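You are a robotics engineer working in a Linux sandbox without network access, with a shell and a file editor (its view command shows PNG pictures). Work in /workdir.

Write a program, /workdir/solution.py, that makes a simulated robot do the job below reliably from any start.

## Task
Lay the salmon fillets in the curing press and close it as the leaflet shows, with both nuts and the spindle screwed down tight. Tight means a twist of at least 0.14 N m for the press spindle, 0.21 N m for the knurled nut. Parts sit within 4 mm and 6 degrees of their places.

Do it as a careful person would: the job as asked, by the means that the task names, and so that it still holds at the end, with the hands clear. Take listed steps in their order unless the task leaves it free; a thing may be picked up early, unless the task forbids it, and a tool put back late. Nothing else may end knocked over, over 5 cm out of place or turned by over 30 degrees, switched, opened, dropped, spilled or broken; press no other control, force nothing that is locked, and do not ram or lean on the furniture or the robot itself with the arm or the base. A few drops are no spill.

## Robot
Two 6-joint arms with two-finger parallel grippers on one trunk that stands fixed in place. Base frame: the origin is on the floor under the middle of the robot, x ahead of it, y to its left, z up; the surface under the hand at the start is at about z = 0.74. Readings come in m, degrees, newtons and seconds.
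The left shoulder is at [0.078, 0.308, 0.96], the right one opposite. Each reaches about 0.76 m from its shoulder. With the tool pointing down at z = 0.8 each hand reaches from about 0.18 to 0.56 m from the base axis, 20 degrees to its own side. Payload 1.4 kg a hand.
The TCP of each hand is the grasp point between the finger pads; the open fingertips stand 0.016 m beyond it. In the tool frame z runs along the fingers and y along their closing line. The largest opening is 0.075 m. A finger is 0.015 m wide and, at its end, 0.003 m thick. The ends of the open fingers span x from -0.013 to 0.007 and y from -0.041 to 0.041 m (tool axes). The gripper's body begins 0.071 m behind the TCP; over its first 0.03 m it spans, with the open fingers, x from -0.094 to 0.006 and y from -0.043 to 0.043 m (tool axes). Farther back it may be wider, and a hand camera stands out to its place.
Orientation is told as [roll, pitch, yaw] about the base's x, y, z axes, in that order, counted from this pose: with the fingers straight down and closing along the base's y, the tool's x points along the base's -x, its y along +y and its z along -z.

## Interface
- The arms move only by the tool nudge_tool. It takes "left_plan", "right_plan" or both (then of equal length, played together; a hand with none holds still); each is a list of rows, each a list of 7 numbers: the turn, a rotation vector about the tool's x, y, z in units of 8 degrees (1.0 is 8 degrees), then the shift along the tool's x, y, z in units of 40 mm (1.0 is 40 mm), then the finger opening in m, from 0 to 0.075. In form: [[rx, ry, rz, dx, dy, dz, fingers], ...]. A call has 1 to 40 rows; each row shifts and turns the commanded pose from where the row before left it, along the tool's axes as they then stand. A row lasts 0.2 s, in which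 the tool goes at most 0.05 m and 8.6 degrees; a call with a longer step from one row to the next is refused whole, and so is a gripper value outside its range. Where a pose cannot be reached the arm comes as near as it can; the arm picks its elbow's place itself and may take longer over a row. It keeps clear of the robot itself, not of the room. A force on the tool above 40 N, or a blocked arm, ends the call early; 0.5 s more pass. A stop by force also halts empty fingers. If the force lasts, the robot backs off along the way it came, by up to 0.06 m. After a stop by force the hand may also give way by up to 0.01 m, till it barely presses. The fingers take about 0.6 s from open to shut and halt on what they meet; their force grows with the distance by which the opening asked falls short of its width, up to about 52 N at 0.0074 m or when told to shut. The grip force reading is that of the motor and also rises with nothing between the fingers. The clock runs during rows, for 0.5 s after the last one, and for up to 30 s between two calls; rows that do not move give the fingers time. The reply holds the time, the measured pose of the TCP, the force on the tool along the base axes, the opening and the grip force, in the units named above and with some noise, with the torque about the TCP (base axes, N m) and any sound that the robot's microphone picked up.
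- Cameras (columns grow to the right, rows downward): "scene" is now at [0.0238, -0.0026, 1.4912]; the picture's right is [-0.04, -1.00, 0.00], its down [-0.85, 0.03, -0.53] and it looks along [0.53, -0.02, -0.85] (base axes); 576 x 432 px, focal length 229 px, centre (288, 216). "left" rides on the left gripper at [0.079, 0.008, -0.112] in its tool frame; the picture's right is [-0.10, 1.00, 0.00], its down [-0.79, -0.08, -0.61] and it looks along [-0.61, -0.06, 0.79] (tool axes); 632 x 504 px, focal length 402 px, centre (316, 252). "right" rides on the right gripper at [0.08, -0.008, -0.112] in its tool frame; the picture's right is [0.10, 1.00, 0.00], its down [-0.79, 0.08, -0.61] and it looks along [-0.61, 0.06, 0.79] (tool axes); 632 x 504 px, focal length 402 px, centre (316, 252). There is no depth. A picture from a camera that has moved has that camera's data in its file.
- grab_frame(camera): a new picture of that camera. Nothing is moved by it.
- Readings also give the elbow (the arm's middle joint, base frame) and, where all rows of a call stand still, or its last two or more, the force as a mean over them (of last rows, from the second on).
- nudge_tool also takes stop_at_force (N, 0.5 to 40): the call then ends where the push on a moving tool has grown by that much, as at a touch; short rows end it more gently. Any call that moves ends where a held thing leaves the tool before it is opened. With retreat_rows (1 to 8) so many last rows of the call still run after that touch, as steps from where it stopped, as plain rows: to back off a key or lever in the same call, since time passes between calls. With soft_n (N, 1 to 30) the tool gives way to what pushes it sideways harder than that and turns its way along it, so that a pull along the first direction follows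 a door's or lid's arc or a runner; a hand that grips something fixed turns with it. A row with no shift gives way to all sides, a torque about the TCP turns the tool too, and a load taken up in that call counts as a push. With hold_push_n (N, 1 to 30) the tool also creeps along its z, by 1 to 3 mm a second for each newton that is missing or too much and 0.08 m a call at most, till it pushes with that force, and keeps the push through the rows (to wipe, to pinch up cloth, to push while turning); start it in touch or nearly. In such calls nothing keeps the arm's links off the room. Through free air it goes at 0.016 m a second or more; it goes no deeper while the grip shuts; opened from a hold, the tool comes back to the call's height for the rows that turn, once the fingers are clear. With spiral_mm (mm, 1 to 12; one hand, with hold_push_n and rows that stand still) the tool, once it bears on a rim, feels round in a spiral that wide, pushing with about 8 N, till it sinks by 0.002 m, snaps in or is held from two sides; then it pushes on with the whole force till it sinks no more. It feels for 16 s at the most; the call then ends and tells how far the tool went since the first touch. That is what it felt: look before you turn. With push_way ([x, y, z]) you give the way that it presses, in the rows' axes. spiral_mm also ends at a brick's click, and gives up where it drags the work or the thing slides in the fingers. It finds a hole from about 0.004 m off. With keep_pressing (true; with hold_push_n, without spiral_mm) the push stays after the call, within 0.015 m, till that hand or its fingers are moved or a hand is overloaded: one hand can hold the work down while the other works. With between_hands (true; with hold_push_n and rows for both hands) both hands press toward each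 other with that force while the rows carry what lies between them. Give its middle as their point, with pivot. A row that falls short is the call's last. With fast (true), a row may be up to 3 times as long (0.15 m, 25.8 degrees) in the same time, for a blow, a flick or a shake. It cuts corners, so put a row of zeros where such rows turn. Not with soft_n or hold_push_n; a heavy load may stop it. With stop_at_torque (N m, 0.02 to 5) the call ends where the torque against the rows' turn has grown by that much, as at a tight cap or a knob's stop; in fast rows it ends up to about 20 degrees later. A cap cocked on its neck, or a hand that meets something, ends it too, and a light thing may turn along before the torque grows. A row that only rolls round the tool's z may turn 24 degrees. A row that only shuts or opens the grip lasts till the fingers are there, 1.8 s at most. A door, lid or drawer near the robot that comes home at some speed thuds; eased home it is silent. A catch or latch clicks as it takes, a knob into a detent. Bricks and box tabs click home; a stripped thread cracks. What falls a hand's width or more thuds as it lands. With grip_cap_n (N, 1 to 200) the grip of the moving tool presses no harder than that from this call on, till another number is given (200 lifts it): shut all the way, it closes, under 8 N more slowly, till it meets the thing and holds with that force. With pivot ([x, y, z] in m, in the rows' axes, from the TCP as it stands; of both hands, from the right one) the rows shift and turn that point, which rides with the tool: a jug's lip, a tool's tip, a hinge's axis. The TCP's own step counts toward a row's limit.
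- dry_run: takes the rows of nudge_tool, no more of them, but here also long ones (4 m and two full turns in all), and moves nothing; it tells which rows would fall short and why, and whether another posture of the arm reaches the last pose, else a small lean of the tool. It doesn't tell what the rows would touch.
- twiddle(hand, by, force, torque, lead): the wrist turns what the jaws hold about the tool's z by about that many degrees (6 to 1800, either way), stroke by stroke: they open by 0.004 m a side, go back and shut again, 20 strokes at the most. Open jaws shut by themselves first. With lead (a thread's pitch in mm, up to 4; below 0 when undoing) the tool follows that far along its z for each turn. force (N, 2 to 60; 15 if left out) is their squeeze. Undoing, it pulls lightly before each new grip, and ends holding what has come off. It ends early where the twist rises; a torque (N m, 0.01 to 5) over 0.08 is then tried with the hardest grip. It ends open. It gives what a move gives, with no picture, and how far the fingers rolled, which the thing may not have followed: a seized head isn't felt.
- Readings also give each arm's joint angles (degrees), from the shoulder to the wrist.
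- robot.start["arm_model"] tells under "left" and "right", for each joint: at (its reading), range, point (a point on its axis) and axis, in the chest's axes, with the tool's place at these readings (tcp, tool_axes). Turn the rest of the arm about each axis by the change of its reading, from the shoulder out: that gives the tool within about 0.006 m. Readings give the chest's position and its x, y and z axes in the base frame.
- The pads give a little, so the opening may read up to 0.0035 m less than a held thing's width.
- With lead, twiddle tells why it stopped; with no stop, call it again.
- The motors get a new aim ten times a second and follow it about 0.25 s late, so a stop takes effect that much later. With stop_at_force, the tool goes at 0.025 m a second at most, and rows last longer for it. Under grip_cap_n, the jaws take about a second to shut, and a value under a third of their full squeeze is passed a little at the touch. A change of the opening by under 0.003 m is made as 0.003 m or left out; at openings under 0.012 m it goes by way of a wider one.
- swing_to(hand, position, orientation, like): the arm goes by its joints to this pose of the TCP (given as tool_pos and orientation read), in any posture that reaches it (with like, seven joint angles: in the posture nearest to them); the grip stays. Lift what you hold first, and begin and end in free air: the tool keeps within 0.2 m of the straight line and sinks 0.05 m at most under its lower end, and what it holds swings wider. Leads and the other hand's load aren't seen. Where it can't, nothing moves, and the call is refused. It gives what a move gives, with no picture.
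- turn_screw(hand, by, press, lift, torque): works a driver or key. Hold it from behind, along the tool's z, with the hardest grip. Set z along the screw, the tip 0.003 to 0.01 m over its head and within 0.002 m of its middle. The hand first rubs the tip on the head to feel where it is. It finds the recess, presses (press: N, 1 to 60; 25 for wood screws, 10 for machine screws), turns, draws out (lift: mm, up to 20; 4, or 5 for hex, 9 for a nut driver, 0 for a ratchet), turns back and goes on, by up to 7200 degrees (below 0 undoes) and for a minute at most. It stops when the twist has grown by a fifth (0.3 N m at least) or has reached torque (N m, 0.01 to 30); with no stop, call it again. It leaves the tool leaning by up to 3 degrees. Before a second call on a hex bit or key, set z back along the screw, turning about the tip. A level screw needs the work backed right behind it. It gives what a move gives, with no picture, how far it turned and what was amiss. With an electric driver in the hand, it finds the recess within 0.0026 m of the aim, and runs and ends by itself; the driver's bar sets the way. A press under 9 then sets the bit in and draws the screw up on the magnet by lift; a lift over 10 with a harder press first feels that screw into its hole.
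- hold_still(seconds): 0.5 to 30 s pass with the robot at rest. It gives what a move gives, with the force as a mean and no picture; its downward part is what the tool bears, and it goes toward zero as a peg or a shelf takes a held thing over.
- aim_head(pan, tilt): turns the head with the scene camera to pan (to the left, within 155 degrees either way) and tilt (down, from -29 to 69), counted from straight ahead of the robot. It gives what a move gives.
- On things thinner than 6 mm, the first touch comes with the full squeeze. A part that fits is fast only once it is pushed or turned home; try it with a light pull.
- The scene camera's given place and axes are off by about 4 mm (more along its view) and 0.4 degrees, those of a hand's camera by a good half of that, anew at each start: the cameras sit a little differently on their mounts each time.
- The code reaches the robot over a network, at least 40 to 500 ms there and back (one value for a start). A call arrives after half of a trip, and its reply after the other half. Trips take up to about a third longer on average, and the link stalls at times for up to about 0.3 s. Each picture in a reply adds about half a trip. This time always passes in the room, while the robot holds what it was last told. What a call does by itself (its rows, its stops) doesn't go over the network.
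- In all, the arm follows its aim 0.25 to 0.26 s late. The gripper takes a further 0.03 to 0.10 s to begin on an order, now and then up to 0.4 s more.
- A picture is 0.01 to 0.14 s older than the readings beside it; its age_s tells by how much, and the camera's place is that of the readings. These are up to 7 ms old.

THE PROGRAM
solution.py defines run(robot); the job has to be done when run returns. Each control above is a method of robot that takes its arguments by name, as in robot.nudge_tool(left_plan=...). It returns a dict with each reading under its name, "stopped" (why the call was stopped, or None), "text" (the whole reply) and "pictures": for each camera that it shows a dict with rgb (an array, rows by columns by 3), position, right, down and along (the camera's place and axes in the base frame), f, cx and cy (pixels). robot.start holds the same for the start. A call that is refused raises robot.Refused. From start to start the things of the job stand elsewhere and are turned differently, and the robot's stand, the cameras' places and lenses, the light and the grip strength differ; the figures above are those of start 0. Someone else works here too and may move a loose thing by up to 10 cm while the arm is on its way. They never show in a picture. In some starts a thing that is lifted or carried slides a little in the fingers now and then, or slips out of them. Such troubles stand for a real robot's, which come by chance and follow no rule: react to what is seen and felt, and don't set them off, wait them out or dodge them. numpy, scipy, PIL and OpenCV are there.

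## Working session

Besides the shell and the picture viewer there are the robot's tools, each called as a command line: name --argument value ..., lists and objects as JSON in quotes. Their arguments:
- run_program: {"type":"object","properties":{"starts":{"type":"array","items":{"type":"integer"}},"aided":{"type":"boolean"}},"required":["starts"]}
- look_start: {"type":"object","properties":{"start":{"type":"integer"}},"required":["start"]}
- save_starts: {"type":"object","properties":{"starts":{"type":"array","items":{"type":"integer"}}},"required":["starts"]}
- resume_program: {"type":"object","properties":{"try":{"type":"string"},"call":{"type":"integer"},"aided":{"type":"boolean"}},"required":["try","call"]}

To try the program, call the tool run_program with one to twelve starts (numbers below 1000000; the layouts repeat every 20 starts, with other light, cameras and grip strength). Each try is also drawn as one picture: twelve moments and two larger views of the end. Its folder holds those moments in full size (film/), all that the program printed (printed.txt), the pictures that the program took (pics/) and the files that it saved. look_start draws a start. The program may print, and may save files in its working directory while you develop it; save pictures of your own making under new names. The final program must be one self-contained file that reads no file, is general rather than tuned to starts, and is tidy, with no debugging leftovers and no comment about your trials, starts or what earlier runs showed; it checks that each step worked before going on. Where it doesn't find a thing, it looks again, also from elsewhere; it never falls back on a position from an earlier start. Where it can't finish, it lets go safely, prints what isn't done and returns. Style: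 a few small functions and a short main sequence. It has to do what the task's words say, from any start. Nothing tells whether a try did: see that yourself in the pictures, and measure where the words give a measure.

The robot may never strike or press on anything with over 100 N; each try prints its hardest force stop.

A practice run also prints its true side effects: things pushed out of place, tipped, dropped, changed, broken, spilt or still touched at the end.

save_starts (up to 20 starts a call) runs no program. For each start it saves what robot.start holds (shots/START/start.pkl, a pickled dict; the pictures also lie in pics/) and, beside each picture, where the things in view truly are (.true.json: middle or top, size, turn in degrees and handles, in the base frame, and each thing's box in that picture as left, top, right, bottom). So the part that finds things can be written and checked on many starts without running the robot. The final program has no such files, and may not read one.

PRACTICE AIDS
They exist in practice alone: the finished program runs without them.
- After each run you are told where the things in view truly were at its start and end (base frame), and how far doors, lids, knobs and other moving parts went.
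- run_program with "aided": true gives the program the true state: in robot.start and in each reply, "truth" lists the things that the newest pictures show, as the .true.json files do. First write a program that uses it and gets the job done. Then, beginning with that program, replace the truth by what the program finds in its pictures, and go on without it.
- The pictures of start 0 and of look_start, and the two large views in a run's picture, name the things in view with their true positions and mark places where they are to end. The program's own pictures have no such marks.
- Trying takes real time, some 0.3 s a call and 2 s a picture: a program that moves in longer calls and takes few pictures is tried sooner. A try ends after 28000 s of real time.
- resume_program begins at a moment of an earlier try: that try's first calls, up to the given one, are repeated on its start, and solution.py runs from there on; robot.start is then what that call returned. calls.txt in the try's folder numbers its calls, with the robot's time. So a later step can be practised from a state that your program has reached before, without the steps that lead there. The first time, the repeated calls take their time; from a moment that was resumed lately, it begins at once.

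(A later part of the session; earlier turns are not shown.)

```bash
cd /workdir && cat src/e_move.py src/f_plan.py
```

```text
# ---------------------------------------------------------------- moving the arms

class Arm(Chain):
    """An arm that goes to true poses. Its joints stick, so the aim leads each joint by its play."""
    PLAY = np.array([.07, .28, .1, .6, .5, .5])

    def __init__(self, robot, name, belief):
        super().__init__(name, belief)
        self.robot, self.opening, self.load, self.held, self.other = robot, OPEN, None, 0, None
        self.home = hand_pose((.22, .48 * self.side, 1.03), 48 * self.side, 10)
        self.sample = robot.start['pictures'][name]
        self.read(robot.start)
        self.aim, self.way = self.q, np.zeros(6)

    @property
    def holding(self):
        return self.width > .4 * self.held

    def read(self, reply):
        R = Rotation.from_euler('xyz', reply[f'{self.name}_orientation'], degrees=True).as_matrix()
        self.q = self.solve(frame(R, reply[f'{self.name}_tool_pos']) @ DOWNWARD)[0]
        self.width = reply[f'{self.name}_width']

    def send(self, aims, **options):
        """Plays joint aims as rows. Gives the last reply."""
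        before = self.q
        for first in range(0, len(aims), 40):
            poses = [self.links(q)[6] for q in (self.aim, *aims[first:first + 40])]
            rows = [[*np.degrees(x[3:]) / 8, *x[:3] / .04, self.opening]
                    for A, B in zip(poses, poses[1:]) for x in [untwist(inv(A) @ B)]]
            reply = self.robot.nudge_tool(**{f'{self.name}_plan': np.array(rows).tolist()}, **options)
            self.read(reply)
            self.aim = self.q if reply['stopped'] else aims[first:first + 40][-1]
            if reply['stopped']:
                break
        keep = np.exp(-norm(self.q - before) / 40)
        self.error[16:] *= keep
        self.belief.loosen(self.at[16:], self.REST, keep)
        return reply

    def paced(self, path, steps, turn=7):
        """Joint aims from here along a path, a step (m, one for each leg) or a turn apart."""
        fine, cost = [self.q], [0]
        for goal, step in zip(path, np.broadcast_to(steps, len(path))):
            for q in np.linspace(fine[-1], goal, 2 + int(abs(goal - fine[-1]).max() / 3))[1:]:
                x = untwist(inv(self.links(fine[-1])[6]) @ self.links(q)[6])
                cost.append(cost[-1] + max(norm(x[:3]) / step, np.degrees(norm(x[3:])) / turn, 1e-6))
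                fine.append(q)
        marks = np.linspace(0, cost[-1], int(cost[-1]) + 2)
        points = np.transpose([np.interp(marks, cost, column) for column in np.transpose(fine)])
        aims, changes = [], np.diff(points, axis=0)
        for change, q in zip([changes[0], *changes], points):
            self.way = np.where(abs(change) > .02, np.sign(change), self.way)
            aims.append(q + self.PLAY * self.way)
        return aims

    def follow(self, path, steps, free=True, rest=3):
        """Goes along a path of joint angles and comes to rest; where it is free, the aim is reckoned anew."""
        aims = self.paced(path, steps)
        reply = self.send(aims + aims[-1:] * rest)
        if reply['stopped'] and 'short' not in reply['stopped']:
            raise Trouble(f'the {self.name} arm was stopped: {reply["stopped"]}')
        if free and not reply['stopped']:
            self.aim = self.q + self.PLAY * self.way

    def line(self, *goals):
        """The joint angles along straight lines through these poses."""
        path = [self.joints(T) for A, B in zip((self.tool, *goals), goals) for x in [untwist(inv(A) @ B)]
                for T in between(A, B, 1 + int(max(norm(x[:3]) / .01, norm(x[3:]) / .1)))]
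        if path[-1] is None:
            raise Trouble(f'the {self.name} arm cannot reach that far')
        return [q for q in path if q is not None]

    def glide(self, goal, step=.012, free=True):
        self.follow(self.line(goal), step, free)

    def miss(self, goal, points):
        """How far points of the hand are from where they are with the tool at the goal; height counts half."""
        return (apply(goal, points) - apply(self.tool, points)) * [1, 1, .5]

    def trim(self, goal, points, within):
        """Works the miss off by small steps. The large joints stick least, so they do it alone where they can."""
        for within in within * 1.1 ** np.arange(9):
            miss = self.miss(goal, points)
            if norm(miss, axis=1).max() < within:
                return
            axes = self.sensitivity()[:, :6].T
            J = np.vstack([((axes[:, :3] + np.cross(axes[:, 3:], p)) * [1, 1, .5]).T for p in apply(self.tool, points)])
            for K in (J * [1, 1, 1, 0, 0, 0], J):
                change = solve(K.T @ K + 3e-5 * np.eye(6), K.T @ miss.ravel())
                if abs(K @ change - miss.ravel()).max() < .6 * within:
                    break
            self.follow(self.line(goal) if abs(change).max() > .03 else [self.q + np.degrees(change)], .01)

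    def jaws(self, opening, **options):
        self.opening = float(min(opening, OPEN))
        return self.send([self.aim] * 2, **options)

    def view(self):
        view = View(self.robot.grab_frame(camera=self.name)['pictures'][self.name], self)
        self.mask_hand(view)
        self.other.mask_hand(view)
        return view


# ---------------------------------------------------------------- clearance, grips and routes

@functools.cache
def hand_spheres(opening):
    """Spheres on the gripper, in the tool's frame: rows of x, y, z, radius and the clearance wanted."""
    points = []
    for side in ENDS:
        sections = finger(opening, side)
        for z in np.r_[0:2:.5, 2:9.01:.5]:
            a, b, c, d = sections[int(min(z, 8))] * (1 - z + int(min(z, 8))) + sections[int(min(z, 8)) + 1] * (z - int(min(z, 8)))
            count = 2 + int((a - d)[0] / .009)
            points += [*np.linspace(a, d, count), *np.linspace(b, c, count)]
    points += [*(skin_of(slab(100, 86, -90, -71, '', x=-44)[0], .013))]
    spheres = np.vstack([np.c_[points, np.zeros(len(points))],
                         np.linspace([-.044, 0, -.115, .03], [-.044, 0, -.166, .03], 4),
                         np.linspace([-.015, 0, -.115, .008], [.07, 0, -.112, .008], 8),
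                         [[.08, y, -.112, .017] for y in (-.008, .008)]])
    return np.c_[spheres, .002 + .045 * np.minimum(norm(spheres[:, :3] - [0, 0, .016], axis=1), .2)]


def arm_spheres(arm, q, opening, load):
    """The same for the whole arm and its load, in the room."""
    links = arm.stance() @ arm.links(q + arm.slack(q))
    hand = hand_spheres(round(opening, 3))
    limbs = np.vstack([apply(links[4], [[.03, 0, 0], [.06, 0, 0]]), apply(links[3], [[0, 0, 0], [0, 0, -.04]]),
                       apply(links[2], np.linspace([.06, 0, .06], [.22, 0, .06], 6))])
    parts = [np.c_[apply(links[6], hand[:, :3]), hand[:, 3:]], np.c_[limbs, np.tile([.036, .01], (len(limbs), 1))]]
    if load:
        skin = apply(links[6] @ load.place, load.kind.skin)
        parts.append(np.c_[skin, np.tile([0, .004], (len(skin), 1))])
    return np.vstack(parts)


class Space:
    """An arm's obstacles: the table, the parts, one of which may be left out, and the other hand unless it makes way."""

    def __init__(self, world, arm, without=None, beside=False):
        bodies = [(thing.kind, thing.pose) for thing in world.things if thing is not without and thing.holder is not arm]
        self.arm, self.bodies = arm, [(kind, T[:3, 3], inv(T)) for kind, T in bodies + [(HAND, arm.other.tool)] * beside]

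    def gaps(self, spheres):
        """The distance to each near obstacle, as a share of what is wanted."""
        points, radii, wanted = spheres[:, :3], spheres[:, 3], spheres[:, 4]
        low, high = points.min(0), points.max(0)
        gaps = [((points[:, 2] - TABLE - radii) / wanted).min()]
        for kind, centre, back in self.bodies:
            if norm(centre - np.clip(centre, low, high)) < kind.radius + .06:
                local = apply(back, points)
                k = (abs(local - kind.box[0]) - kind.box[1]).max(1) < radii + 3 * wanted
                if k.any():
                    gaps.append(((kind.distance(local[k]) - radii[k]) / wanted[k]).min())
        return np.array(gaps)

    def crowding(self, q, opening):
        gaps = self.gaps(arm_spheres(self.arm, q, opening, None))
        return (np.maximum(0, 2.5 - gaps) ** 3).sum() / 4 if gaps.min() > .4 else np.inf


def strain(q):
    """The cost of a posture near the arm's limits."""
    if q is None:
        return np.inf
    return (max(0, 50 - q[2]) / 25) ** 2 + (q[5] / 120) ** 2 * .3 + (q[5] / 120) ** 8 + ((q[4] - 90) / 80) ** 4 + (q[3] / 90) ** 8


def best_pose(space, poses, openings, limit, spare):
    """The cheapest of these tool poses that has room and some reach to spare: cost, index, opening."""
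    arm, best = space.arm, (limit, None, None)
    for cost, i, q in sorted((strain(q), i, q) for i, q in enumerate(map(arm.joints, poses))):
        if cost >= best[0]:
            break
        if arm.joints(shift(spare[0], 0, spare[1]) @ poses[i]) is not None:
            best = min([best] + [(cost + space.crowding(q, opening), i, opening) for opening in openings], key=lambda b: b[0])
    return best


def sites(width, low, high, spots=((0, 0),), turns=(0,), cost=0):
    """Where a part is gripped (mm): at spots, across a width, with the fingertips down to low and the pads
    touching up to high. At turn 0 the fingers close along the part's y."""
    return [(cost + (x / 60) ** 2 * (len(spots) > 1), shift(x / 1000, y / 1000, (low + high) / 2000) @ spin('z', turn),
             width / 1000, (high - low) / 1000) for x, y in spots for turn in turns]


HOVER = .035
PAD = np.array([(x, 0, z) for z in range(-4, 17, 2) for x in np.linspace(np.interp(-z, -FINGER_Z, FINGER_BACK), 6.8, 5)]) / 1000
TILTS = (-30, -15, 0, 10, 20, 30, 38, 45, 50, 54, 58)
SITES = {
    DISH: sites(2.5, 12, 36, [(x, 57.75) for x in (-30, 0, 30)], (0, 180)) + sites(2.5, 12, 36, [(90.75, 0)], (90, 270), 1),
    RACK: sites(3, 32, 58, [(84.2, 0)], (90, 270)) + sites(32, 32, 58, [(84.2, 0)], (0, 180), 1),
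    SACHET: sites(22, 3, 16, [(x, 0) for x in (-12, 0, 12)]),
    FILLET: [site for x in (0, -8, 8, -16, 16) for low in (4, 8, 12) for site in sites(48, low, 24, [(x, 0)], cost=(x / 7) ** 2 + low / 8)],
    LEMON: sites(42, 2, 10), CUCUMBER: sites(41, 2, 10), CAP: sites(37, 2, 14),
    PLATE: sites(27.5, 10, 26, turns=range(0, 180, 15)),
    BEAM: sites(38, 2, 20, [(x, 0) for x in (-95, -75, -50, -25, 0, 25, 50, 75, 95)]),
    COLLAR: sites(28, 1.5, 9), NUT: sites(30, 4, 16), SPINDLE: sites(44, 60, 75, turns=(0, 15, 30, 45))}
LYING_SITES = sites(44, 14, 34, [(5, 0)], (0, 180))
Grip = collections.namedtuple('Grip', 'cost site tool width')
Plan = collections.namedtuple('Plan', 'arm grip opening turn')


@functools.cache
def grip_at(depth, tilt, swing):
    """The tool's pose in a site's frame, tilted about the closing line, which is level but may be swung."""
    R = spin('z', swing) @ spin('y', -tilt) @ DOWNWARD
    pad = apply(R, PAD)
    middle = pad[pad[:, 2] < pad[:, 2].min() + depth].mean(0)
    return shift(-middle[0], -middle[1], -depth / 2 - pad[:, 2].min()) @ R


def grips(thing, rough):
    """Ways to hold the thing, cheapest first, with the site and the tool in the thing's frame. Rough ones are swung."""
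    kind, pose = thing.kind, thing.pose
    base, places = np.eye(4), SITES[kind]
    if lean(pose) > 45:
        base, places = inv(pose) @ shift(*apply(pose, [0, 0, .0625])[:2], TABLE) @ spin('z', heading(pose[:3, 2])), LYING_SITES
    swings = (0, -15, 15, -30, 30, -42, 42) if rough and kind in (FILLET, SACHET, SPINDLE) else (0,)
    return sorted((Grip(cost + (tilt / 45) ** 2 + (tilt < 0) + (swing / 15) ** 2, base @ site,
                        base @ site @ grip_at(depth, tilt, swing), width + .0004 * abs(swing))
                   for cost, site, width, depth in places for tilt in TILTS for swing in swings), key=lambda grip: grip.cost)


def choose(world, arms, thing, goal, limit=30):
    """The best way to take the thing and bring it to the goal; without a goal, just to get hold of it."""
    spaces, best = [(Space(world, arm), Space(world, arm, thing)) for arm in arms], None
    alike = [spin('z', turn) for turn in range(0, 360, thing.kind.period or 15)]
    turns = alike[:1] if lean(thing.pose) > 45 else alike
    for grip, (here, there) in itertools.product(grips(thing, goal is None), spaces):
        if grip.cost >= limit:
            break
        openings = [min(grip.width + gap, OPEN) for gap in (.007, .013, .022)]
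        cost, k, opening = best_pose(here, [thing.pose @ turn @ grip.tool for turn in turns], openings, limit - grip.cost, (.002, .02))
        if k is None:
            continue
        grip, j = Grip(grip.cost + cost, turns[k] @ grip.site, turns[k] @ grip.tool, grip.width), 0
        if goal is not None:
            cost, j, _ = best_pose(there, [goal @ turn @ grip.tool for turn in alike], [grip.width + .006], limit - grip.cost, (.006, .05))
            grip = grip._replace(cost=grip.cost + cost)
        if j is not None:
            limit, best = grip.cost, Plan(here.arm, grip, opening, alike[j])
    return best


def awkward(arm, kind, T):
    """The cost of a place on the table: things lie best at a handy distance, pointing at the shoulder."""
    way = T[:3, 3] - arm.shoulder
    turn = wrap(heading(T[:3, 2 if lean(T) > 45 else 0]) - heading(way), 360 if kind is SPINDLE else kind.period or 1)
    return ((norm(way[:2]) - .38) / .08) ** 2 + (turn / 35) ** 2


def elbow_room(world, space, kind, T):
    """The least distance of a thing at T from the table's edge and from other things."""
    skin = apply(T, kind.skin)
    inside = min(cv2.pointPolygonTest(world.rim, p[:2], True) for p in apply(T, skin_of(kind.body, 1)))
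    return min(inside, .02 * space.gaps(np.c_[skin, np.tile([0, .02], (len(skin), 1))])[1:].min(initial=3))


def free_spot(world, arm):
    """The best place on the table for the arm's load."""
    thing, space, best = arm.load, Space(world, arm), (np.inf, None)
    rest = min((thing.kind.rests[0] @ spin('z', side - heading(thing.place[1])) for side in (90, 270)),
               key=lambda T: (T @ inv(thing.place))[2, 2])
    spots = [shift(*arm.shoulder[:2], TABLE) @ spin('z', azimuth) @ shift(radius) @ spin('z', turn) @ rest
             for radius in np.arange(.3, .62, .04) for azimuth in range(-50, 51, 10) for turn in range(0, 360, 20)]
    for cost, i in sorted((awkward(arm, thing.kind, T), i) for i, T in enumerate(spots)):
        q = arm.joints(shift(z=.004) @ spots[i] @ inv(thing.place)) if cost < best[0] else None
        if cost + strain(q) < best[0] and (room := elbow_room(world, space, thing.kind, spots[i])) > .008:
            cost += strain(q) + max(0, 3 - room / .012) ** 2 + space.crowding(q, arm.width + .008)
            best = min(best, (cost, spots[i]), key=lambda item: item[0])
    if best[1] is None:
        raise Trouble(f'there is no place to set the {thing.kind.name} down')
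    return best[1]


def touches(arm, point, rolls):
    """Tool poses that set the closed fingertips' lowest edge on a point."""
    for tilt, roll, aside in itertools.product((25, 35, 45, 52, 57, 61, 65), rolls, (0, -25, 25, -50, 50)):
        T = hand_pose((0, 0, 0), heading(point - arm.shoulder) + aside, tilt, roll)
        tips = apply(T, [finger(0, side)[0] for side in ENDS]).reshape(-1, 3)
        yield shift(*point - tips[tips[:, 2] < tips[:, 2].min() + .0005].mean(0)) @ T


def pulls(arm, thing):
    """Ways to draw a thing with the fingertips: a cost, the point where they catch it and the legs of their path.
    The beam is hooked by a hole, other things behind their far edge or as near to that as the arm gets."""
    def leg(degrees, length):
        return spin('z', degrees)[:3, 0] * length
    if thing.kind is BEAM:
        ways = [leg(degrees, length) for degrees in range(0, 360, 30) for length in (.05, .1, .15)]
        for end, first, second in itertools.product(ENDS, ways, ways):
            if first @ second > 0:
                yield 10 * (norm(first) + norm(second)), apply(thing.pose, [end * STUD_X / 1000, 0, .02]), (first, second)
        return
    skin = apply(thing.pose, np.vstack([skin_of(size, .003) for size in thing.kind.solids]))
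    middle = skin.mean(0)
    for aside, short, length in itertools.product((0, -25, 25, -50, 50), np.arange(0, .045, .007), (.03, .05, .08)):
        way = leg(heading(arm.shoulder - middle) + aside, 1)
        strip = skin[abs(np.cross(skin - middle, way)[:, 2]) < .005]
        point = middle + way * (((strip - middle) @ way).min() - .008 + short)
        yield 200 * short + (aside / 30) ** 2, np.r_[point[:2], strip[:, 2].max()], (way * length,)


def trail(thing, point, legs):
    """The poses that the thing takes as it is drawn; the beam follows its hook like a trailer."""
    T, poses = thing.pose, []
    for step in (leg / count for leg in legs for count in [round(norm(leg) / .01)] for _ in range(count)):
        tail = (T[:3, 3] - point) * [1, 1, 0]
        turn = np.degrees(np.cross(step, tail)[2] / norm(tail) / .19) if thing.kind is BEAM else 0
        T, point = shift(*point + step) @ spin('z', turn) @ shift(*-point) @ T, point + step
        poses.append(T)
    return poses


def choose_pull(world, arms, thing):
    """The pull that leaves the thing handiest: the arm, the tool's pose at the catch, the legs, the thing's last pose."""
    spaces, starts = {arm: Space(world, arm, thing) for arm in arms}, {}
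    options = [(cost + awkward(arm, thing.kind, poses[-1]), arm, point, legs, poses) for arm in arms
               for cost, point, legs in pulls(arm, thing) if norm((point - arm.shoulder)[:2]) < .77
               for poses in [trail(thing, point, legs)]]
    least = min(.005, elbow_room(world, spaces[arms[0]], thing.kind, thing.pose) - .001)
    for _, arm, point, legs, poses in sorted(options, key=lambda option: option[0]):
        space = spaces[arm]

        def cost(T):
            q = arm.joints(T)
            return np.inf if q is None or arm.joints(shift(z=.012) @ T) is None else strain(q) + space.crowding(q, 0)
        if (key := (arm, *point)) not in starts:
            found = [(cost(T), T) for T in touches(arm, point, (0, -45, 45) + (-90, 90) * (thing.kind is not BEAM))]
            starts[key] = [T for c, T in sorted(found, key=lambda item: item[0]) if c < np.inf]
        if starts[key] and all(elbow_room(world, space, thing.kind, T) > least for T in poses[::-1]):
            for T in starts[key][:12]:
                if all(cost(shift(*move) @ T) < np.inf for move in np.cumsum(np.repeat(legs, 3, 0) / 3, 0)):
                    return arm, T, legs, poses[-1]
    raise Trouble(f'the {thing.kind.name} is out of reach')


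def climb(arm, T, z):
    """Joint angles on the way from T up to the height z, drawing back as far as the reach asks."""
    path, back = [], 0
    for rise in np.linspace(0, z - T[2, 3], 2 + int((z - T[2, 3]) / .02))[1:] if z > T[2, 3] else []:
        while (q := arm.joints(shift(-back, 0, rise) @ T)) is None or q[2] < 26:
            back += .005
            if back > .2:
                return None
        path.append(q)
    return path


def above(arm, T, height):
    """The pose that the arm comes to when it climbs from T."""
    path = climb(arm, T, T[2, 3] + height)
    if path is None:
        raise Trouble(f'the {arm.name} arm cannot reach that far')
    return arm.true_pose(path[-1])


def route(world, arm, goal):
    """The lowest clear way to a pose, up, across and down: joint angles, and a step for each leg."""
    space, end, best = Space(world, arm, beside=True), arm.joints(goal), (-np.inf, None)
    if end is None:
        raise Trouble(f'the {arm.name} arm cannot reach that far')

    def room(path):
        return min((space.gaps(arm_spheres(arm, q, max(arm.width, arm.opening), arm.load)).min() for q in path), default=9)
    for z in TABLE + np.array([0, .09, .13, .17, .21, .25, .29, .33]):
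        up, down = climb(arm, arm.tool, z), climb(arm, goal, z)
        if up is not None and down is not None:
            a, b = ([arm.q] + up)[-1], ([end] + down)[-1]
            worth = min(room(np.linspace(a, b, 3 + int(abs(b - a).max() / 2.5))), 4 * room(up + down), 3)
            if worth > best[0]:
                best = worth, ([*up, b, *down[-2::-1], end], [.02] * len(up) + [.04] + [.02] * max(1, len(down)))
            if worth == 3:
                break
    if best[0] < 1:
        raise Trouble(f'the {arm.name} arm has no clear way')
    return best[1]
```

```bash
cd /workdir && cat src/g_cell.py src/h_skill.py src/m_main.py dev.py x4.py build.sh ed.py
```

```text
# ---------------------------------------------------------------- looking

STOCK = (BASE, LEAFLET, DISH, BOARD, PLATE, RACK, BEAM, BLOCK, FILLET, FILLET, LEMON, LEMON, CUCUMBER, CUCUMBER,
         COLLAR, COLLAR, NUT, NUT, SPINDLE, SACHET, CAP)


def viewpoint(arm, target, distance, tilt, roll=0., above=18., aside=0.):
    """The pose from which the hand camera sees the target so many degrees above its picture's middle."""
    angle = np.radians(38 - above)
    seen = arm.mount[:3, 3] + distance * np.array([-np.sin(angle), 0, np.cos(angle)])
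    for more in range(0, 40, 3):
        T = hand_pose((0, 0, 0), heading(np.subtract(target, arm.shoulder)) + aside, tilt + more, roll)
        T = shift(*np.subtract(target, apply(T, seen))) @ T
        if strain(arm.joints(T)) < 1.5:
            break
    return T


def doubt_after(world, arm, q, thing):
    """How unsure (mm) the thing's pose would still be after a picture taken at these joint angles."""
    eye = copy.copy(arm)
    eye.q, eye.width = q, OPEN
    sight = Sight(arm.sample, eye)
    eye.mask_hand(sight)
    arm.other.mask_hand(sight)
    points, along = sight.outline(thing, world.things)
    J = sight.trace(points, along, inv(eye.camera) @ thing.pose)[2]
    known = world.belief.cov[np.ix_(thing.at, thing.at)] + np.diag(spread(.7, .7) ** 2)
    cov = inv(J.T @ J * sight.trust(thing, len(points)) + inv(known))
    return 1000 * np.sqrt(np.diag(cov) @ np.repeat([1, thing.kind.radius ** 2 / 3], 3))


def best_view(world, arm, thing):
    """The clear pose from which the arm's camera tells most about the thing, and its cost."""
    space, target, best = Space(world, arm, beside=True), apply(thing.pose, thing.kind.box[0]), (np.inf, None)
    for distance, tilt, roll, aside in itertools.product((.2, .26, .33, .4), (0, 25, 45), (0, -60, 60), (0, -35, 35)):
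        T = viewpoint(arm, target, distance + thing.kind.radius / 2, tilt, roll, 13, aside)
        cost = strain(q := arm.joints(T)) / 4
        if cost < best[0]:
            cost += abs(q - arm.q).max() / 300 + space.crowding(q, OPEN)
        if cost < best[0]:
            best = min(best, (cost + doubt_after(world, arm, q, thing), T), key=lambda item: item[0])
    return best


class Cell:
    """The robot and what it knows."""

    def __init__(self, robot):
        self.robot, self.world = robot, World()
        self.head = Head(self.world.belief)
        self.arms = [Arm(robot, name, self.world.belief) for name in ('left', 'right')]
        self.arms[0].other, self.arms[1].other = self.arms[::-1]
        self.stock = [self.world.add(kind) for kind in STOCK]
        self.base, self.out = self.stock[0], self.arms[0]

    def park(self, arm):
        if norm(arm.tool[:3, 3] - arm.home[:3, 3]) > .05:
            arm.follow(*route(self.world, arm, arm.home))

    def go(self, arm, goal):
        """Brings one arm to a pose, with the other out of its way."""
        self.park(arm.other)
        self.out = arm
        arm.follow(*route(self.world, arm, goal))

    def watch(self, arm, thing):
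        """Brings an empty hand to where it sees the thing well, if there is such a place."""
        _, pose = best_view(self.world, arm, thing)
        if pose is not None:
            path = route(self.world, arm, pose)
            arm.opening = OPEN
            arm.follow(*path)

    def search(self, view):
        for thing in self.stock:
            if thing not in self.world.things:
                self.world.find(view, thing)

    def overview(self):
        for arm in sorted(self.arms, key=lambda arm: arm is not self.out):
            self.park(arm)
        return View(self.robot.grab_frame(camera='scene')['pictures']['scene'], self.head)

    def locate(self, kind, near):
        """The loose thing of that kind that is nearest to a place. If none is known, it is looked for from all sides."""
        def views():
            yield self.overview()
            for arm, target in itertools.product(self.arms, ((.4, .05), (.42, .35), (.68, .3), (.68, 0))):
                self.go(arm, viewpoint(arm, (target[0], target[1] * arm.side, TABLE), .42, 10))
                self.look(arm)
                yield self.last
        pictures = views()
        while not (things := [thing for thing in self.world.of(kind) if thing.loose]):
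            if (view := next(pictures, None)) is None:
                raise Trouble(f'the {kind.name} was not found')
            self.search(view)
        return min(things, key=lambda thing: norm(thing.pose[:3, 3] - near))

    def look(self, arm, sought=None):
        """Takes a picture with the hand and brings the belief up to date. Gives how well each thing fits."""
        view = self.last = arm.view()
        shares = self.world.review(view)
        for thing, share in shares.items():
            if thing is sought and share < .55 and self.world.find(view, thing, thing.pose[:3, 3]):
                shares[thing] = 1
        return shares

    def survey(self):
        """Finds all parts from above, then learns each arm's errors from views of the press."""
        for arm in self.arms:
            for turn in (0, -25, 25):
                arm.follow([arm.joints(hand_pose((.55, .3 * arm.side, 1.1), turn, 60))], .04)
                if arm.find_mount(View(self.robot.grab_frame(camera=arm.name)['pictures'][arm.name], arm)) > .7:
                    break
            arm.follow([arm.joints(arm.home)], .04)
        self.robot.aim_head(pan=0, tilt=54)
        view = self.overview()
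        self.world.find_table(view)
        self.search(view)
        if self.base not in self.world.things:
            raise Trouble('the press base was not found')
        middle = apply(self.base.pose, [0, 0, .03])
        for arm in self.arms:
            self.go(arm, viewpoint(arm, middle, .4, 15))
            doubt = self.world.belief.cov.copy()
            self.world.measure(arm.view(), self.base, .3)
            self.world.belief.cov = doubt
            self.look(arm)
            for target in ((middle, .36, 22, 60), (middle, .36, 22, -60), ((.44, .32 * arm.side, .75), .4, 6, 0, 14),
                           ((.68, .25 * arm.side, .75), .44, 20)):
                self.go(arm, viewpoint(arm, *target))
                self.look(arm)
                self.search(self.last)


# ---------------------------------------------------------------- taking and putting

SQUEEZE = {FILLET: 5, LEMON: 4, CUCUMBER: 4, SACHET: 5}
CROSS = np.array([[1, 0, 0], [-1, 0, 0], [0, 1, 0], [0, -1, 0]])
FINGERTIPS = [0, 0, .01] + .025 * CROSS


def confirm(cell, arm, thing):
    """Looks whether the thing still lies where it was."""
    before = thing.pose
    share = cell.look(arm, thing).get(thing)
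    if share is not None and share < .45:
        cell.world.forget(thing)
        raise Trouble(f'the {thing.kind.name} is not where it was')
    if thing.kind.distance(apply(inv(before) @ thing.pose, thing.kind.skin)).max() > .008:
        raise Trouble(f'the {thing.kind.name} has moved')


def inspect(cell, thing):
    """Takes a close look at a thing, with the hand that is there already or else the one on its side."""
    arm = cell.out if norm(cell.out.tool[:3, 3] - thing.pose[:3, 3]) < .2 else cell.arms[int(thing.pose[1, 3] < cell.base.pose[1, 3])]
    cell.park(arm.other)
    cell.out = arm
    cell.watch(arm, thing)
    confirm(cell, arm, thing)


def approach(cell, arm, thing, tool, height=0.):
    """Brings the tool from above to a height over a pose that counts from the thing."""
    cell.go(arm, above(arm, thing.pose @ tool, .05))
    confirm(cell, arm, thing)
    arm.follow(arm.line(above(arm, thing.pose @ tool, .025), shift(z=height) @ thing.pose @ tool), .012)
    confirm(cell, arm, thing)
    arm.trim(shift(z=height) @ thing.pose @ tool, FINGERTIPS, .0014)


def rise(arm):
    arm.follow(climb(arm, arm.tool, arm.tool[2, 3] + HOVER), .012)


def take(cell, thing, plan):
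    arm = plan.arm
    arm.opening = plan.opening
    approach(cell, arm, thing, plan.grip.tool)
    arm.jaws(0, grip_cap_n=SQUEEZE.get(thing.kind, 200))
    cell.world.attach(thing, arm, plan.grip.site)
    arm.held = plan.grip.width
    rise(arm)
    check_hold(cell, arm)


def check_hold(cell, arm, witness=False):
    """Measures how the load sits in the hand; the other hand may watch too."""
    thing = arm.load
    cell.world.unsettle(thing, .3, 1.5)
    shares = [cell.look(eye).get(thing) for eye in (arm, arm.other)[:1 + witness]]
    if not arm.holding or max([share for share in shares if share is not None], default=1) < .45:
        raise Trouble(f'the {thing.kind.name} is not in the hand as it should be')


def corners(thing):
    """Points of a held thing, in the tool's frame."""
    return apply(thing.place, CROSS * np.maximum(thing.kind.box[1], .025))


def align(cell, arm, goal, within):
    """Brings the load to a pose, which is reckoned anew after each look."""
    for _ in range(3):
        check_hold(cell, arm, True)
        miss = norm(arm.miss(goal(), corners(arm.load)), axis=1).max()
        arm.trim(goal(), corners(arm.load), within)
        if miss < within + .002:
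            return


def release(cell, arm):
    cell.world.detach(arm.load)
    arm.jaws(arm.width + .008)
    rise(arm)


def put(cell, arm, support, seat, entry):
    """Lowers the load to its seat on the support. It is lined up over the height where it enters,
    lifted again if it catches there, and lined up once more at the end."""
    thing = arm.load

    def goal(z):
        return shift(z=z) @ support.pose @ seat @ inv(thing.place)
    cell.go(arm, goal(entry + .015))
    check_hold(cell, arm)
    cell.watch(arm.other, thing)
    align(cell, arm, lambda: goal(entry + .015), .004)
    for _ in range(4 * (entry > .015)):
        arm.glide(goal(entry + .005))
        align(cell, arm, lambda: goal(entry + .005), .001)
        arm.glide(goal(entry - .008), .005)
        check_hold(cell, arm, True)
        if arm.miss(goal(entry - .008), corners(thing))[:, 2].min() > -.0022:
            entry = 0
            break
    arm.glide(goal(entry + .004))
    align(cell, arm, lambda: goal(entry + .004), .001)
    arm.glide(goal(-.002), .005, free=False)
    release(cell, arm)


def set_down(cell, arm):
    """Lays the load on a free part of the table."""
    spot = free_spot(cell.world, arm)
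    cell.go(arm, above(arm, spot @ inv(arm.load.place), .02))
    cell.look(arm)
    arm.glide(shift(z=-.001) @ spot @ inv(arm.load.place), .006, free=False)
    release(cell, arm)


def draw(cell, thing):
    """Draws a thing that cannot be gripped closer with the closed fingertips."""
    arm, catch, legs, end = choose_pull(cell.world, cell.arms, thing)
    arm.opening, tool = 0, inv(thing.pose) @ catch
    approach(cell, arm, thing, tool, .004)
    down = shift(z=-.006 if thing.kind is BEAM else -.004) @ thing.pose @ tool
    arm.follow(arm.line(down, *(shift(*move) @ down for move in np.cumsum(legs, 0))), .007, free=False)
    rise(arm)
    cell.world.lay(thing, end, 10, 10)
    cell.world.forget(thing)
    cell.world.find(arm.view(), thing, end[:3, 3])


def recover(cell):
    """Gets the working hand empty and clear after a trouble."""
    arm = cell.out
    if arm.load and arm.holding:
        set_down(cell, arm)
    elif arm.load:
        cell.world.forget(arm.load)
        cell.world.detach(arm.load)


# ---------------------------------------------------------------- the job

Step = collections.namedtuple('Step', 'kind support seat entry')


def step(kind, x, y, z, turn=0, entry=0, on=BASE):
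    return Step(kind, on, shift(x / 1000, y / 1000, z / 1000) @ spin('z', turn), entry / 1000)


LEAFLET_STEPS = [
    step(DISH, 0, 0, 24, entry=6), step(RACK, 0, 0, 28, entry=32),
    step(SACHET, 0, 0, 36, 90), step(FILLET, 46, 0, 36, 90), step(FILLET, -46, 0, 36, 90),
    step(CUCUMBER, 46, -23, 62), step(LEMON, -46, -23, 62), step(LEMON, 46, 23, 62), step(CUCUMBER, -46, 23, 62),
    step(PLATE, 0, 0, 72, entry=14), step(CAP, 0, 0, 16, entry=10, on=PLATE), step(BEAM, 0, 0, 128.2, entry=36),
    *(step(COLLAR, end * STUD_X, 0, 148.2, entry=16) for end in ENDS),
    *(step(NUT, end * STUD_X, 0, 157.2, entry=7) for end in ENDS), step(SPINDLE, 0, 0, 99, entry=50)]


def seated(thing, goal):
    off = inv(goal) @ thing.pose
    turn = wrap(heading(off[:3, 0]), thing.kind.period or 1)
    return norm(off[:2, 3]) < .0028 and abs(off[2, 3]) < .0025 and abs(turn) < 4 and lean(off) < 4


def advance(cell, thing, task, support):
    """Puts the thing in its place, or if no grip allows that, somewhere handier."""
    goal = support.pose @ task.seat
    if plan := choose(cell.world, cell.arms, thing, goal):
        take(cell, thing, plan)
        put(cell, plan.arm, support, task.seat @ plan.turn, task.entry)
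    elif plan := choose(cell.world, cell.arms, thing, None):
        take(cell, thing, plan)
        set_down(cell, plan.arm)
    else:
        draw(cell, thing)


def install(cell, task):
    support = cell.world.of(task.support)[0]
    for _ in range(10):
        try:
            recover(cell)
            thing = cell.locate(task.kind, apply(support.pose, task.seat[:3, 3]))
            inspect(cell, thing)
            if seated(thing, support.pose @ task.seat):
                thing.placed = True
                return thing
            advance(cell, thing, task, support)
        except Trouble as trouble:
            print(f'{task.kind.name}: {trouble}')
    raise Trouble(f'the {task.kind.name} is not in its place')


# ======================= DEV HARNESS (not part of the final program)
import copyreg, pickle, os, time, traceback, glob, sys, types
np.set_printoptions(precision=1, suppress=True, linewidth=200)
KINDS = {k.name: k for k in list(globals().values()) if isinstance(k, Kind)}
class _Save(pickle.Pickler):
    def persistent_id(s, o):
        if isinstance(o, Kind): return ('kind', o.name)
        if isinstance(o, Spy): return ('robot', 0)
        if isinstance(o, Sight): return ('none', 0)
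        if isinstance(o, type) and globals().get(o.__name__) is o and o.__module__ == Kind.__module__: return ('class', o.__name__)
class _Load(pickle.Unpickler):
    def persistent_load(s, p): return {'kind': lambda n: KINDS[n], 'robot': lambda n: SPY, 'none': lambda n: None, 'class': lambda n: globals()[n]}[p[0]](p[1])
SPY = None
def log(*a):
    with open('log.txt', 'a') as f: print(f'[{SPY.calls:3d} {SPY.time:6.1f}]', *a, file=f)
class Spy:
    def __init__(s, r): s.r, s.calls, s.time, s.start, s.Refused, s.truth, s.reply, s.n = r, 0, r.start.get('time', 0), r.start, r.Refused, None, r.start, 0
    def __getattr__(s, name):
        def call(**kw):
            s.calls += 1
            r = getattr(s.r, name)(**kw); s.time = r.get('time', s.time); s.truth = r.get('truth') if name == 'grab_frame' else s.truth
            if name != 'grab_frame': s.reply = r
            with open('calls_full.txt', 'a') as f: print(s.calls, name, {k: (len(v) if k.endswith('plan') else v) for k, v in kw.items()}, '\n   ', r['text'].replace('\n', ' | ')[:1500], file=f)
            extra = [l for l in r['text'].split('\n') if not l.startswith(('time', 'left_', 'right_', 'chest', 'head', 'left joints', 'right joints', 'stops so far'))] if name != 'grab_frame' else []
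            if extra: log('   !', name, ' | '.join(extra)[:300])
            return r
        return call
def short(t): return t.kind.name.replace('press ', '').replace(' slice', '').split()[-1][:6]
def verr(cell, t):
    """error against the truth, relative to the base, mm"""
    T = SPY.truth or []; out = ''
    for x in T:
        if x['name'] == 'press base': cell.tbase = x
    if not hasattr(cell, 'tbase'): return ''
    b = cell.tbase; B = shift(b['centre'][0], b['centre'][1], TABLE) @ spin('z', b['yaw']); E = cell.base.pose
    if (B[:3, 0] @ E[:3, 0]) < 0: B = B @ spin('z', 180)
    c = apply(B @ inv(E) @ t.pose, [0, 0, t.kind.height / 2]); d = [(c - x['centre'], x) for x in T if x['name'] == t.kind.name]
    if not d: return ''
    e, x = min(d, key=lambda a: norm(a[0]))
    return f"err{(e * 1000).round(0)} tilt {lean(t.pose):.0f}/{x['tilt']}"
FOCUS = [None]
_look = Cell.look
def look(cell, arm, sought=None):
    t0 = time.process_time(); r = _look(cell, arm, sought); v = cell.last; SPY.n += 1
    im = cv2.resize(v.rgb[..., ::-1], None, fx=2, fy=2, interpolation=cv2.INTER_CUBIC)
    for t in cell.world.things:
        for u in v.project(apply(t.pose, v.outline(t, cell.world.things)[0])):
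            cv2.circle(im, tuple(int(a) for a in np.round(u * 2 + .5)), 1, (0, 255, 0) if r.get(t, 0) > .55 else (0, 0, 255), -1)
    cv2.imwrite(f'd{SPY.calls:04d}.jpg', im)
    f = arm.load or arm.other.load or sought or FOCUS[0]
    log('look', arm.name[0], f'{time.process_time() - t0:.1f}s', f'w{arm.width * 1000:.1f}', *([short(f), f'{r.get(f, -1):.2f}', verr(cell, f)] if f else []),
        *(['inhand', f.place[:3, 3] * 1000] if f and f.holder else []), '| low:', *[f'{short(t)}{s:.1f}' for t, s in r.items() if s < .55])
    return r
Cell.look = look
_trim = Arm.trim
def trim(arm, goal, points, within):
    m = lambda: f"{arm.miss(goal, points).mean(0) * 1000 * [1, 1, 2]}{norm(arm.miss(goal, points), axis=1).max() * 1000:.1f}"
    c = SPY.calls; a = m(); _trim(arm, goal, points, within)
    if SPY.calls > c: log('trim', a, '->', m(), SPY.calls - c, 'calls')
Arm.trim = trim
_take = take
def take(cell, thing, plan):
    FOCUS[0] = thing; G = inv(plan.grip.site) @ plan.grip.tool
    log('TAKE', short(thing), thing.pose[:3, 3] * 1000, plan.arm.name, f'cost {plan.grip.cost:.1f} tilt {np.degrees(np.arctan2(-G[2, 0], -G[2, 2])):.0f} skew {np.degrees(np.arcsin(G[2, 1])):.0f} swing {np.degrees(np.arcsin(G[0, 1])):.0f} open {plan.opening * 1000:.0f} at', plan.grip.site[:3, 3] * 1000)
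    return _take(cell, thing, plan)
_print = print
def print(*a, **k):
    if 'file' in k: return _print(*a, **k)
    log('PRINT', *a)
_pull = choose_pull
def choose_pull(world, arms, thing):
    FOCUS[0] = thing; t0 = time.process_time(); r = _pull(world, arms, thing)
    log('PULL', short(thing), thing.pose[:3, 3] * 1000, r[0].name, 'catch', r[1][:3, 3] * 1000, 'q', r[0].joints(r[1]), 'legs', *[l[:2] * 1000 for l in r[2]], f'{time.process_time() - t0:.0f}s'); return r
_spot = free_spot
def free_spot(world, arm):
    T = _spot(world, arm); log('SPOT', T[:3, 3] * 1000, round(heading(T[:3, 2 if lean(T) > 45 else 0]))); return T
_seated = seated
def seated(thing, goal):
    r = _seated(thing, goal); off = inv(goal) @ thing.pose
    if norm(off[:3, 3]) < .05: log('SEATED' if r else 'NOT SEATED', short(thing), off[:3, 3] * 1000, f'turn {wrap(heading(off[:3, 0]), thing.kind.period or 1):.1f} lean {lean(off):.1f}')
    return r
def steps(cell, upto=99):
    for i, task in list(enumerate(LEAFLET_STEPS))[getattr(cell, 'done', 0):upto]:
        install(cell, task); cell.done = i + 1; snap(cell, f'{i} {task.kind.name}')
def begin(robot):
    if SPY.time > 5: return restore()
    cell = Cell(robot); cell.survey(); snap(cell, 'survey'); return cell
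_bv = best_view
def best_view(world, arm, thing):
    t0 = time.process_time(); r = _bv(world, arm, thing)
    if not thing.holder: FOCUS[0] = thing
    if r[1] is None: log('NO VIEW'); return r
    d = (r[1] @ arm.mount)[:3, 3] - thing.pose[:3, 3]; log('view', arm.name[0], short(thing), f'cost {r[0]:.1f} dist {norm(d):.2f} az {heading(d):.0f} el {np.degrees(np.arcsin(d[2] / norm(d))):.0f} {time.process_time() - t0:.0f}s'); return r
def force(arm): return np.array(SPY.reply[arm.name + '_force'])
def snap(cell, tag):
    SPY.hold_still(seconds=.5)
    with open(f'snap_{SPY.time:.1f}.pkl', 'wb') as f: _Save(f).dump((cell, SPY.calls))
    log('SNAP', tag)
def restore():
    """the cell of the snapshot taken at the time at which this try begins"""
    s = os.getcwd().split('_start')[-1]
    files = sorted(glob.glob(f'/workdir/runs/*_start{s}/snap_*.pkl'), key=lambda f: (abs(float(f.split('snap_')[1][:-4]) - SPY.time) // .3, -os.path.getmtime(f)))
    with open(files[0], 'rb') as f: cell, SPY.calls = _Load(f).load()
    log('RESTORED', files[0]); return cell
def run(robot):
    global SPY
    SPY = Spy(robot)
    try: experiment(SPY)
    except Exception: log(traceback.format_exc()); _print(traceback.format_exc()[-150:])
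    log('END cpu', round(time.process_time()))
def experiment(robot):
    steps(begin(robot),11)
#!/bin/bash
# build.sh [experiment.py]: dev build; with "final" the plain program
cd /workdir
if [ "$1" = final ]; then cat src/*.py > solution.py; else (echo "import os; os.environ['OMP_NUM_THREADS']=os.environ['OPENBLAS_NUM_THREADS']='1'"; cat src/*.py dev.py $1) > solution.py; fi
python3 -c "import ast;ast.parse(open('solution.py').read())" && wc -l solution.py
def sub(f,a,b,n=1):
    f=f if '/' in f or f.endswith('.py') else [p for p in __import__('glob').glob('/workdir/src/*.py') if p.split('/')[-1].startswith(f)][0]
    s=open(f).read(); assert a in s,(f,a); open(f,'w').write(s.replace(a,b) if n==0 else s.replace(a,b,n))
def span(f,a,b,new):
    f=f if '/' in f or f.endswith('.py') else [p for p in __import__('glob').glob('/workdir/src/*.py') if p.split('/')[-1].startswith(f)][0]
    s=open(f).read(); i=s.index(a); j=s.index(b,i) if b else len(s); open(f,'w').write(s[:i]+new+s[j:])
```

View /workdir/start0/pics/000_scene.png

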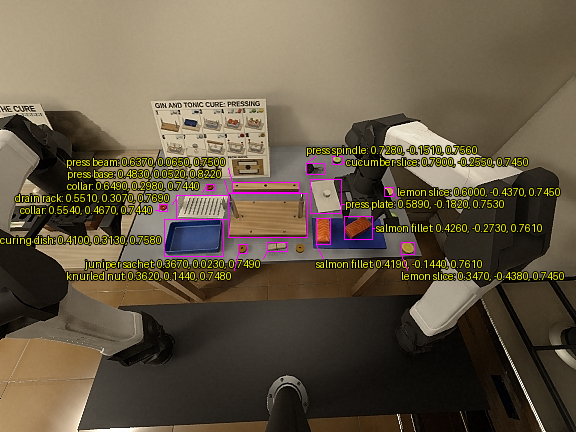

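```bash
cd /workdir && ./build.sh x4.py
```

```text
1614 solution.py
```

run_program --starts '[0,5,9]' --aided true

```text
start 0: the program ran to its end; ended at 604 s after 276 calls; force stops 0; side effects: cure rack is still touched; picture: runs/018_start0/film.png
truly, at the start (base frame, m): press base middle [0.483, 0.052, 0.822], turned -92.0 degrees; curing dish middle [0.41, 0.313, 0.758], turned -88.0 degrees; drain rack middle [0.551, 0.307, 0.769], turned -94.0 degrees; salmon fillet middle [0.419, -0.144, 0.761], turned -96.0 degrees; lemon slice middle [0.6, -0.437, 0.745], turned -83.0 degrees; cucumber slice middle [0.79, -0.255, 0.745], turned 90.0 degrees; salmon fillet middle [0.426, -0.273, 0.761], turned -150.0 degrees; lemon slice middle [0.347, -0.438, 0.745], turned 117.0 degrees; cucumber slice middle [0.475, -0.418, 0.745], turned 26.0 degrees; juniper sachet middle [0.367, 0.023, 0.749], turned -174.0 degrees; press plate middle [0.589, -0.182, 0.753], turned -172.0 degrees; press beam middle [0.637, 0.065, 0.75], turned -92.0 degrees; collar middle [0.554, 0.467, 0.744], turned 6.0 degrees; collar middle [0.649, 0.298, 0.744], turned -110.0 degrees; press spindle middle [0.728, -0.151, 0.756], turned -171.0 degrees; knurled nut middle [0.362, 0.144, 0.748], turned 136.0 degrees
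truly, at the end (base frame, m): press base middle [0.483, 0.051, 0.822], turned -92.0 degrees; curing dish middle [0.484, 0.05, 0.782], turned -92.0 degrees; drain rack middle [0.486, 0.05, 0.842], turned 88.0 degrees; salmon fillet middle [0.419, -0.144, 0.761], turned -96.0 degrees; lemon slice middle [0.6, -0.437, 0.745], turned -83.0 degrees; cucumber slice middle [0.79, -0.255, 0.745], turned 90.0 degrees; salmon fillet middle [0.426, -0.273, 0.761], turned -150.0 degrees; lemon slice middle [0.347, -0.438, 0.745], turned 117.0 degrees; cucumber slice middle [0.475, -0.418, 0.745], turned 26.0 degrees; juniper sachet middle [0.367, 0.023, 0.749], turned -174.0 degrees; press plate middle [0.589, -0.182, 0.753], turned -172.0 degrees; thrust cap middle [0.546, -0.3, 0.748], turned -104.0 degrees; press beam middle [0.637, 0.065, 0.75], turned -92.0 degrees; collar middle [0.554, 0.467, 0.744], turned 6.0 degrees; press spindle middle [0.728, -0.151, 0.756], turned -171.0 degrees; knurled nut middle [0.362, 0.144, 0.748], turned 136.0 degrees
tion.py", line 1500, in install
    raise Trouble(f'the {task.kind.name} is not in its place')
<run_path>.Trouble: the drain rack is not in its place

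start 5: the program ran to its end; ended at 536 s after 236 calls; force stops 0; side effects: cure rack is still touched; picture: runs/018_start5/film.png
truly, at the start (base frame, m): press base middle [0.48, 0.121, 0.822], turned -89.0 degrees; curing dish middle [0.366, 0.416, 0.758], turned 85.0 degrees; drain rack middle [0.51, 0.381, 0.769], turned -88.0 degrees; salmon fillet middle [0.372, -0.082, 0.761], turned -94.0 degrees; lemon slice middle [0.302, -0.228, 0.752], turned 150.0 degrees; cucumber slice middle [0.709, -0.24, 0.745], turned -141.0 degrees; salmon fillet middle [0.37, -0.157, 0.761], turned -88.0 degrees; lemon slice middle [0.461, -0.385, 0.745], turned -139.0 degrees; cucumber slice middle [0.436, -0.294, 0.751], turned -88.0 degrees; juniper sachet middle [0.325, 0.1, 0.749], turned -3.0 degrees; press plate middle [0.536, -0.199, 0.753], turned 2.0 degrees; thrust cap middle [0.709, -0.062, 0.748], turned -105.0 degrees; press beam middle [0.611, 0.111, 0.75], turned -90.0 degrees; collar middle [0.601, 0.476, 0.744], turned -92.0 degrees; press spindle middle [0.592, -0.377, 0.756], turned -31.0 degrees; knurled nut middle [0.33, 0.026, 0.748], turned 139.0 degrees
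truly, at the end (base frame, m): press base middle [0.48, 0.121, 0.822], turned -89.0 degrees; curing dish middle [0.48, 0.121, 0.782], turned -89.0 degrees; drain rack middle [0.481, 0.119, 0.844], turned 91.0 degrees; salmon fillet middle [0.372, -0.082, 0.761], turned -94.0 degrees; lemon slice middle [0.302, -0.228, 0.752], turned 150.0 degrees; cucumber slice middle [0.709, -0.24, 0.745], turned -141.0 degrees; salmon fillet middle [0.37, -0.157, 0.761], turned -88.0 degrees; lemon slice middle [0.461, -0.385, 0.745], turned -139.0 degrees; cucumber slice middle [0.436, -0.294, 0.751], turned -88.0 degrees; juniper sachet middle [0.325, 0.1, 0.749], turned -3.0 degrees; press plate middle [0.536, -0.199, 0.753], turned 2.0 degrees; thrust cap middle [0.709, -0.062, 0.748], turned -105.0 degrees; press beam middle [0.611, 0.111, 0.75], turned -90.0 degrees; collar middle [0.604, 0.305, 0.744], turned -107.0 degrees; press spindle middle [0.592, -0.377, 0.756], turned -31.0 degrees; knurled nut middle [0.33, 0.026, 0.748], turned 139.0 degrees
tion.py", line 1500, in install
    raise Trouble(f'the {task.kind.name} is not in its place')
<run_path>.Trouble: the drain rack is not in its place

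start 9: the program ran to its end; ended at 542 s after 234 calls; force stops 0; side effects: cure rack is still touched; picture: runs/018_start9/film.png
truly, at the start (base frame, m): press base middle [0.459, 0.056, 0.822], turned -92.0 degrees; curing dish middle [0.364, 0.337, 0.758], turned 88.0 degrees; drain rack middle [0.507, 0.328, 0.769], turned -90.0 degrees; salmon fillet middle [0.389, -0.193, 0.761], turned -47.0 degrees; lemon slice middle [0.338, -0.279, 0.753], turned -90.0 degrees; cucumber slice middle [0.443, -0.341, 0.753], turned -167.0 degrees; salmon fillet middle [0.34, -0.412, 0.758], turned -60.0 degrees; lemon slice middle [0.573, -0.435, 0.745], turned 2.0 degrees; cucumber slice middle [0.499, -0.419, 0.745], turned -110.0 degrees; juniper sachet middle [0.319, 0.01, 0.749], turned -2.0 degrees; press plate middle [0.522, -0.215, 0.753], turned -90.0 degrees; thrust cap middle [0.65, -0.431, 0.748], turned 81.0 degrees; press beam middle [0.755, -0.086, 0.75], turned -98.0 degrees; collar middle [0.503, 0.467, 0.744], turned -145.0 degrees; collar middle [0.61, 0.282, 0.744], turned -90.0 degrees; press spindle middle [0.686, -0.28, 0.756], turned 49.0 degrees
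truly, at the end (base frame, m): press base middle [0.459, 0.056, 0.822], turned -92.0 degrees; curing dish middle [0.461, 0.055, 0.782], turned -92.0 degrees; drain rack middle [0.461, 0.053, 0.845], turned 88.0 degrees; salmon fillet middle [0.389, -0.193, 0.761], turned -47.0 degrees; lemon slice middle [0.338, -0.279, 0.753], turned -90.0 degrees; cucumber slice middle [0.443, -0.341, 0.753], turned -167.0 degrees; salmon fillet middle [0.34, -0.412, 0.758], turned -60.0 degrees; lemon slice middle [0.573, -0.435, 0.745], turned 2.0 degrees; cucumber slice middle [0.499, -0.419, 0.745], turned -110.0 degrees; juniper sachet middle [0.319, 0.01, 0.749], turned -2.0 degrees; press plate middle [0.522, -0.215, 0.753], turned -90.0 degrees; thrust cap middle [0.65, -0.431, 0.748], turned 81.0 degrees; press beam middle [0.755, -0.086, 0.75], turned -98.0 degrees; press spindle middle [0.686, -0.28, 0.756], turned 49.0 degrees; knurled nut middle [0.324, 0.123, 0.748], turned 62.0 degrees; knurled nut middle [0.335, -0.062, 0.748], turned 11.0 degrees
tion.py", line 1500, in install
    raise Trouble(f'the {task.kind.name} is not in its place')
<run_path>.Trouble: the drain rack is not in its place
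```

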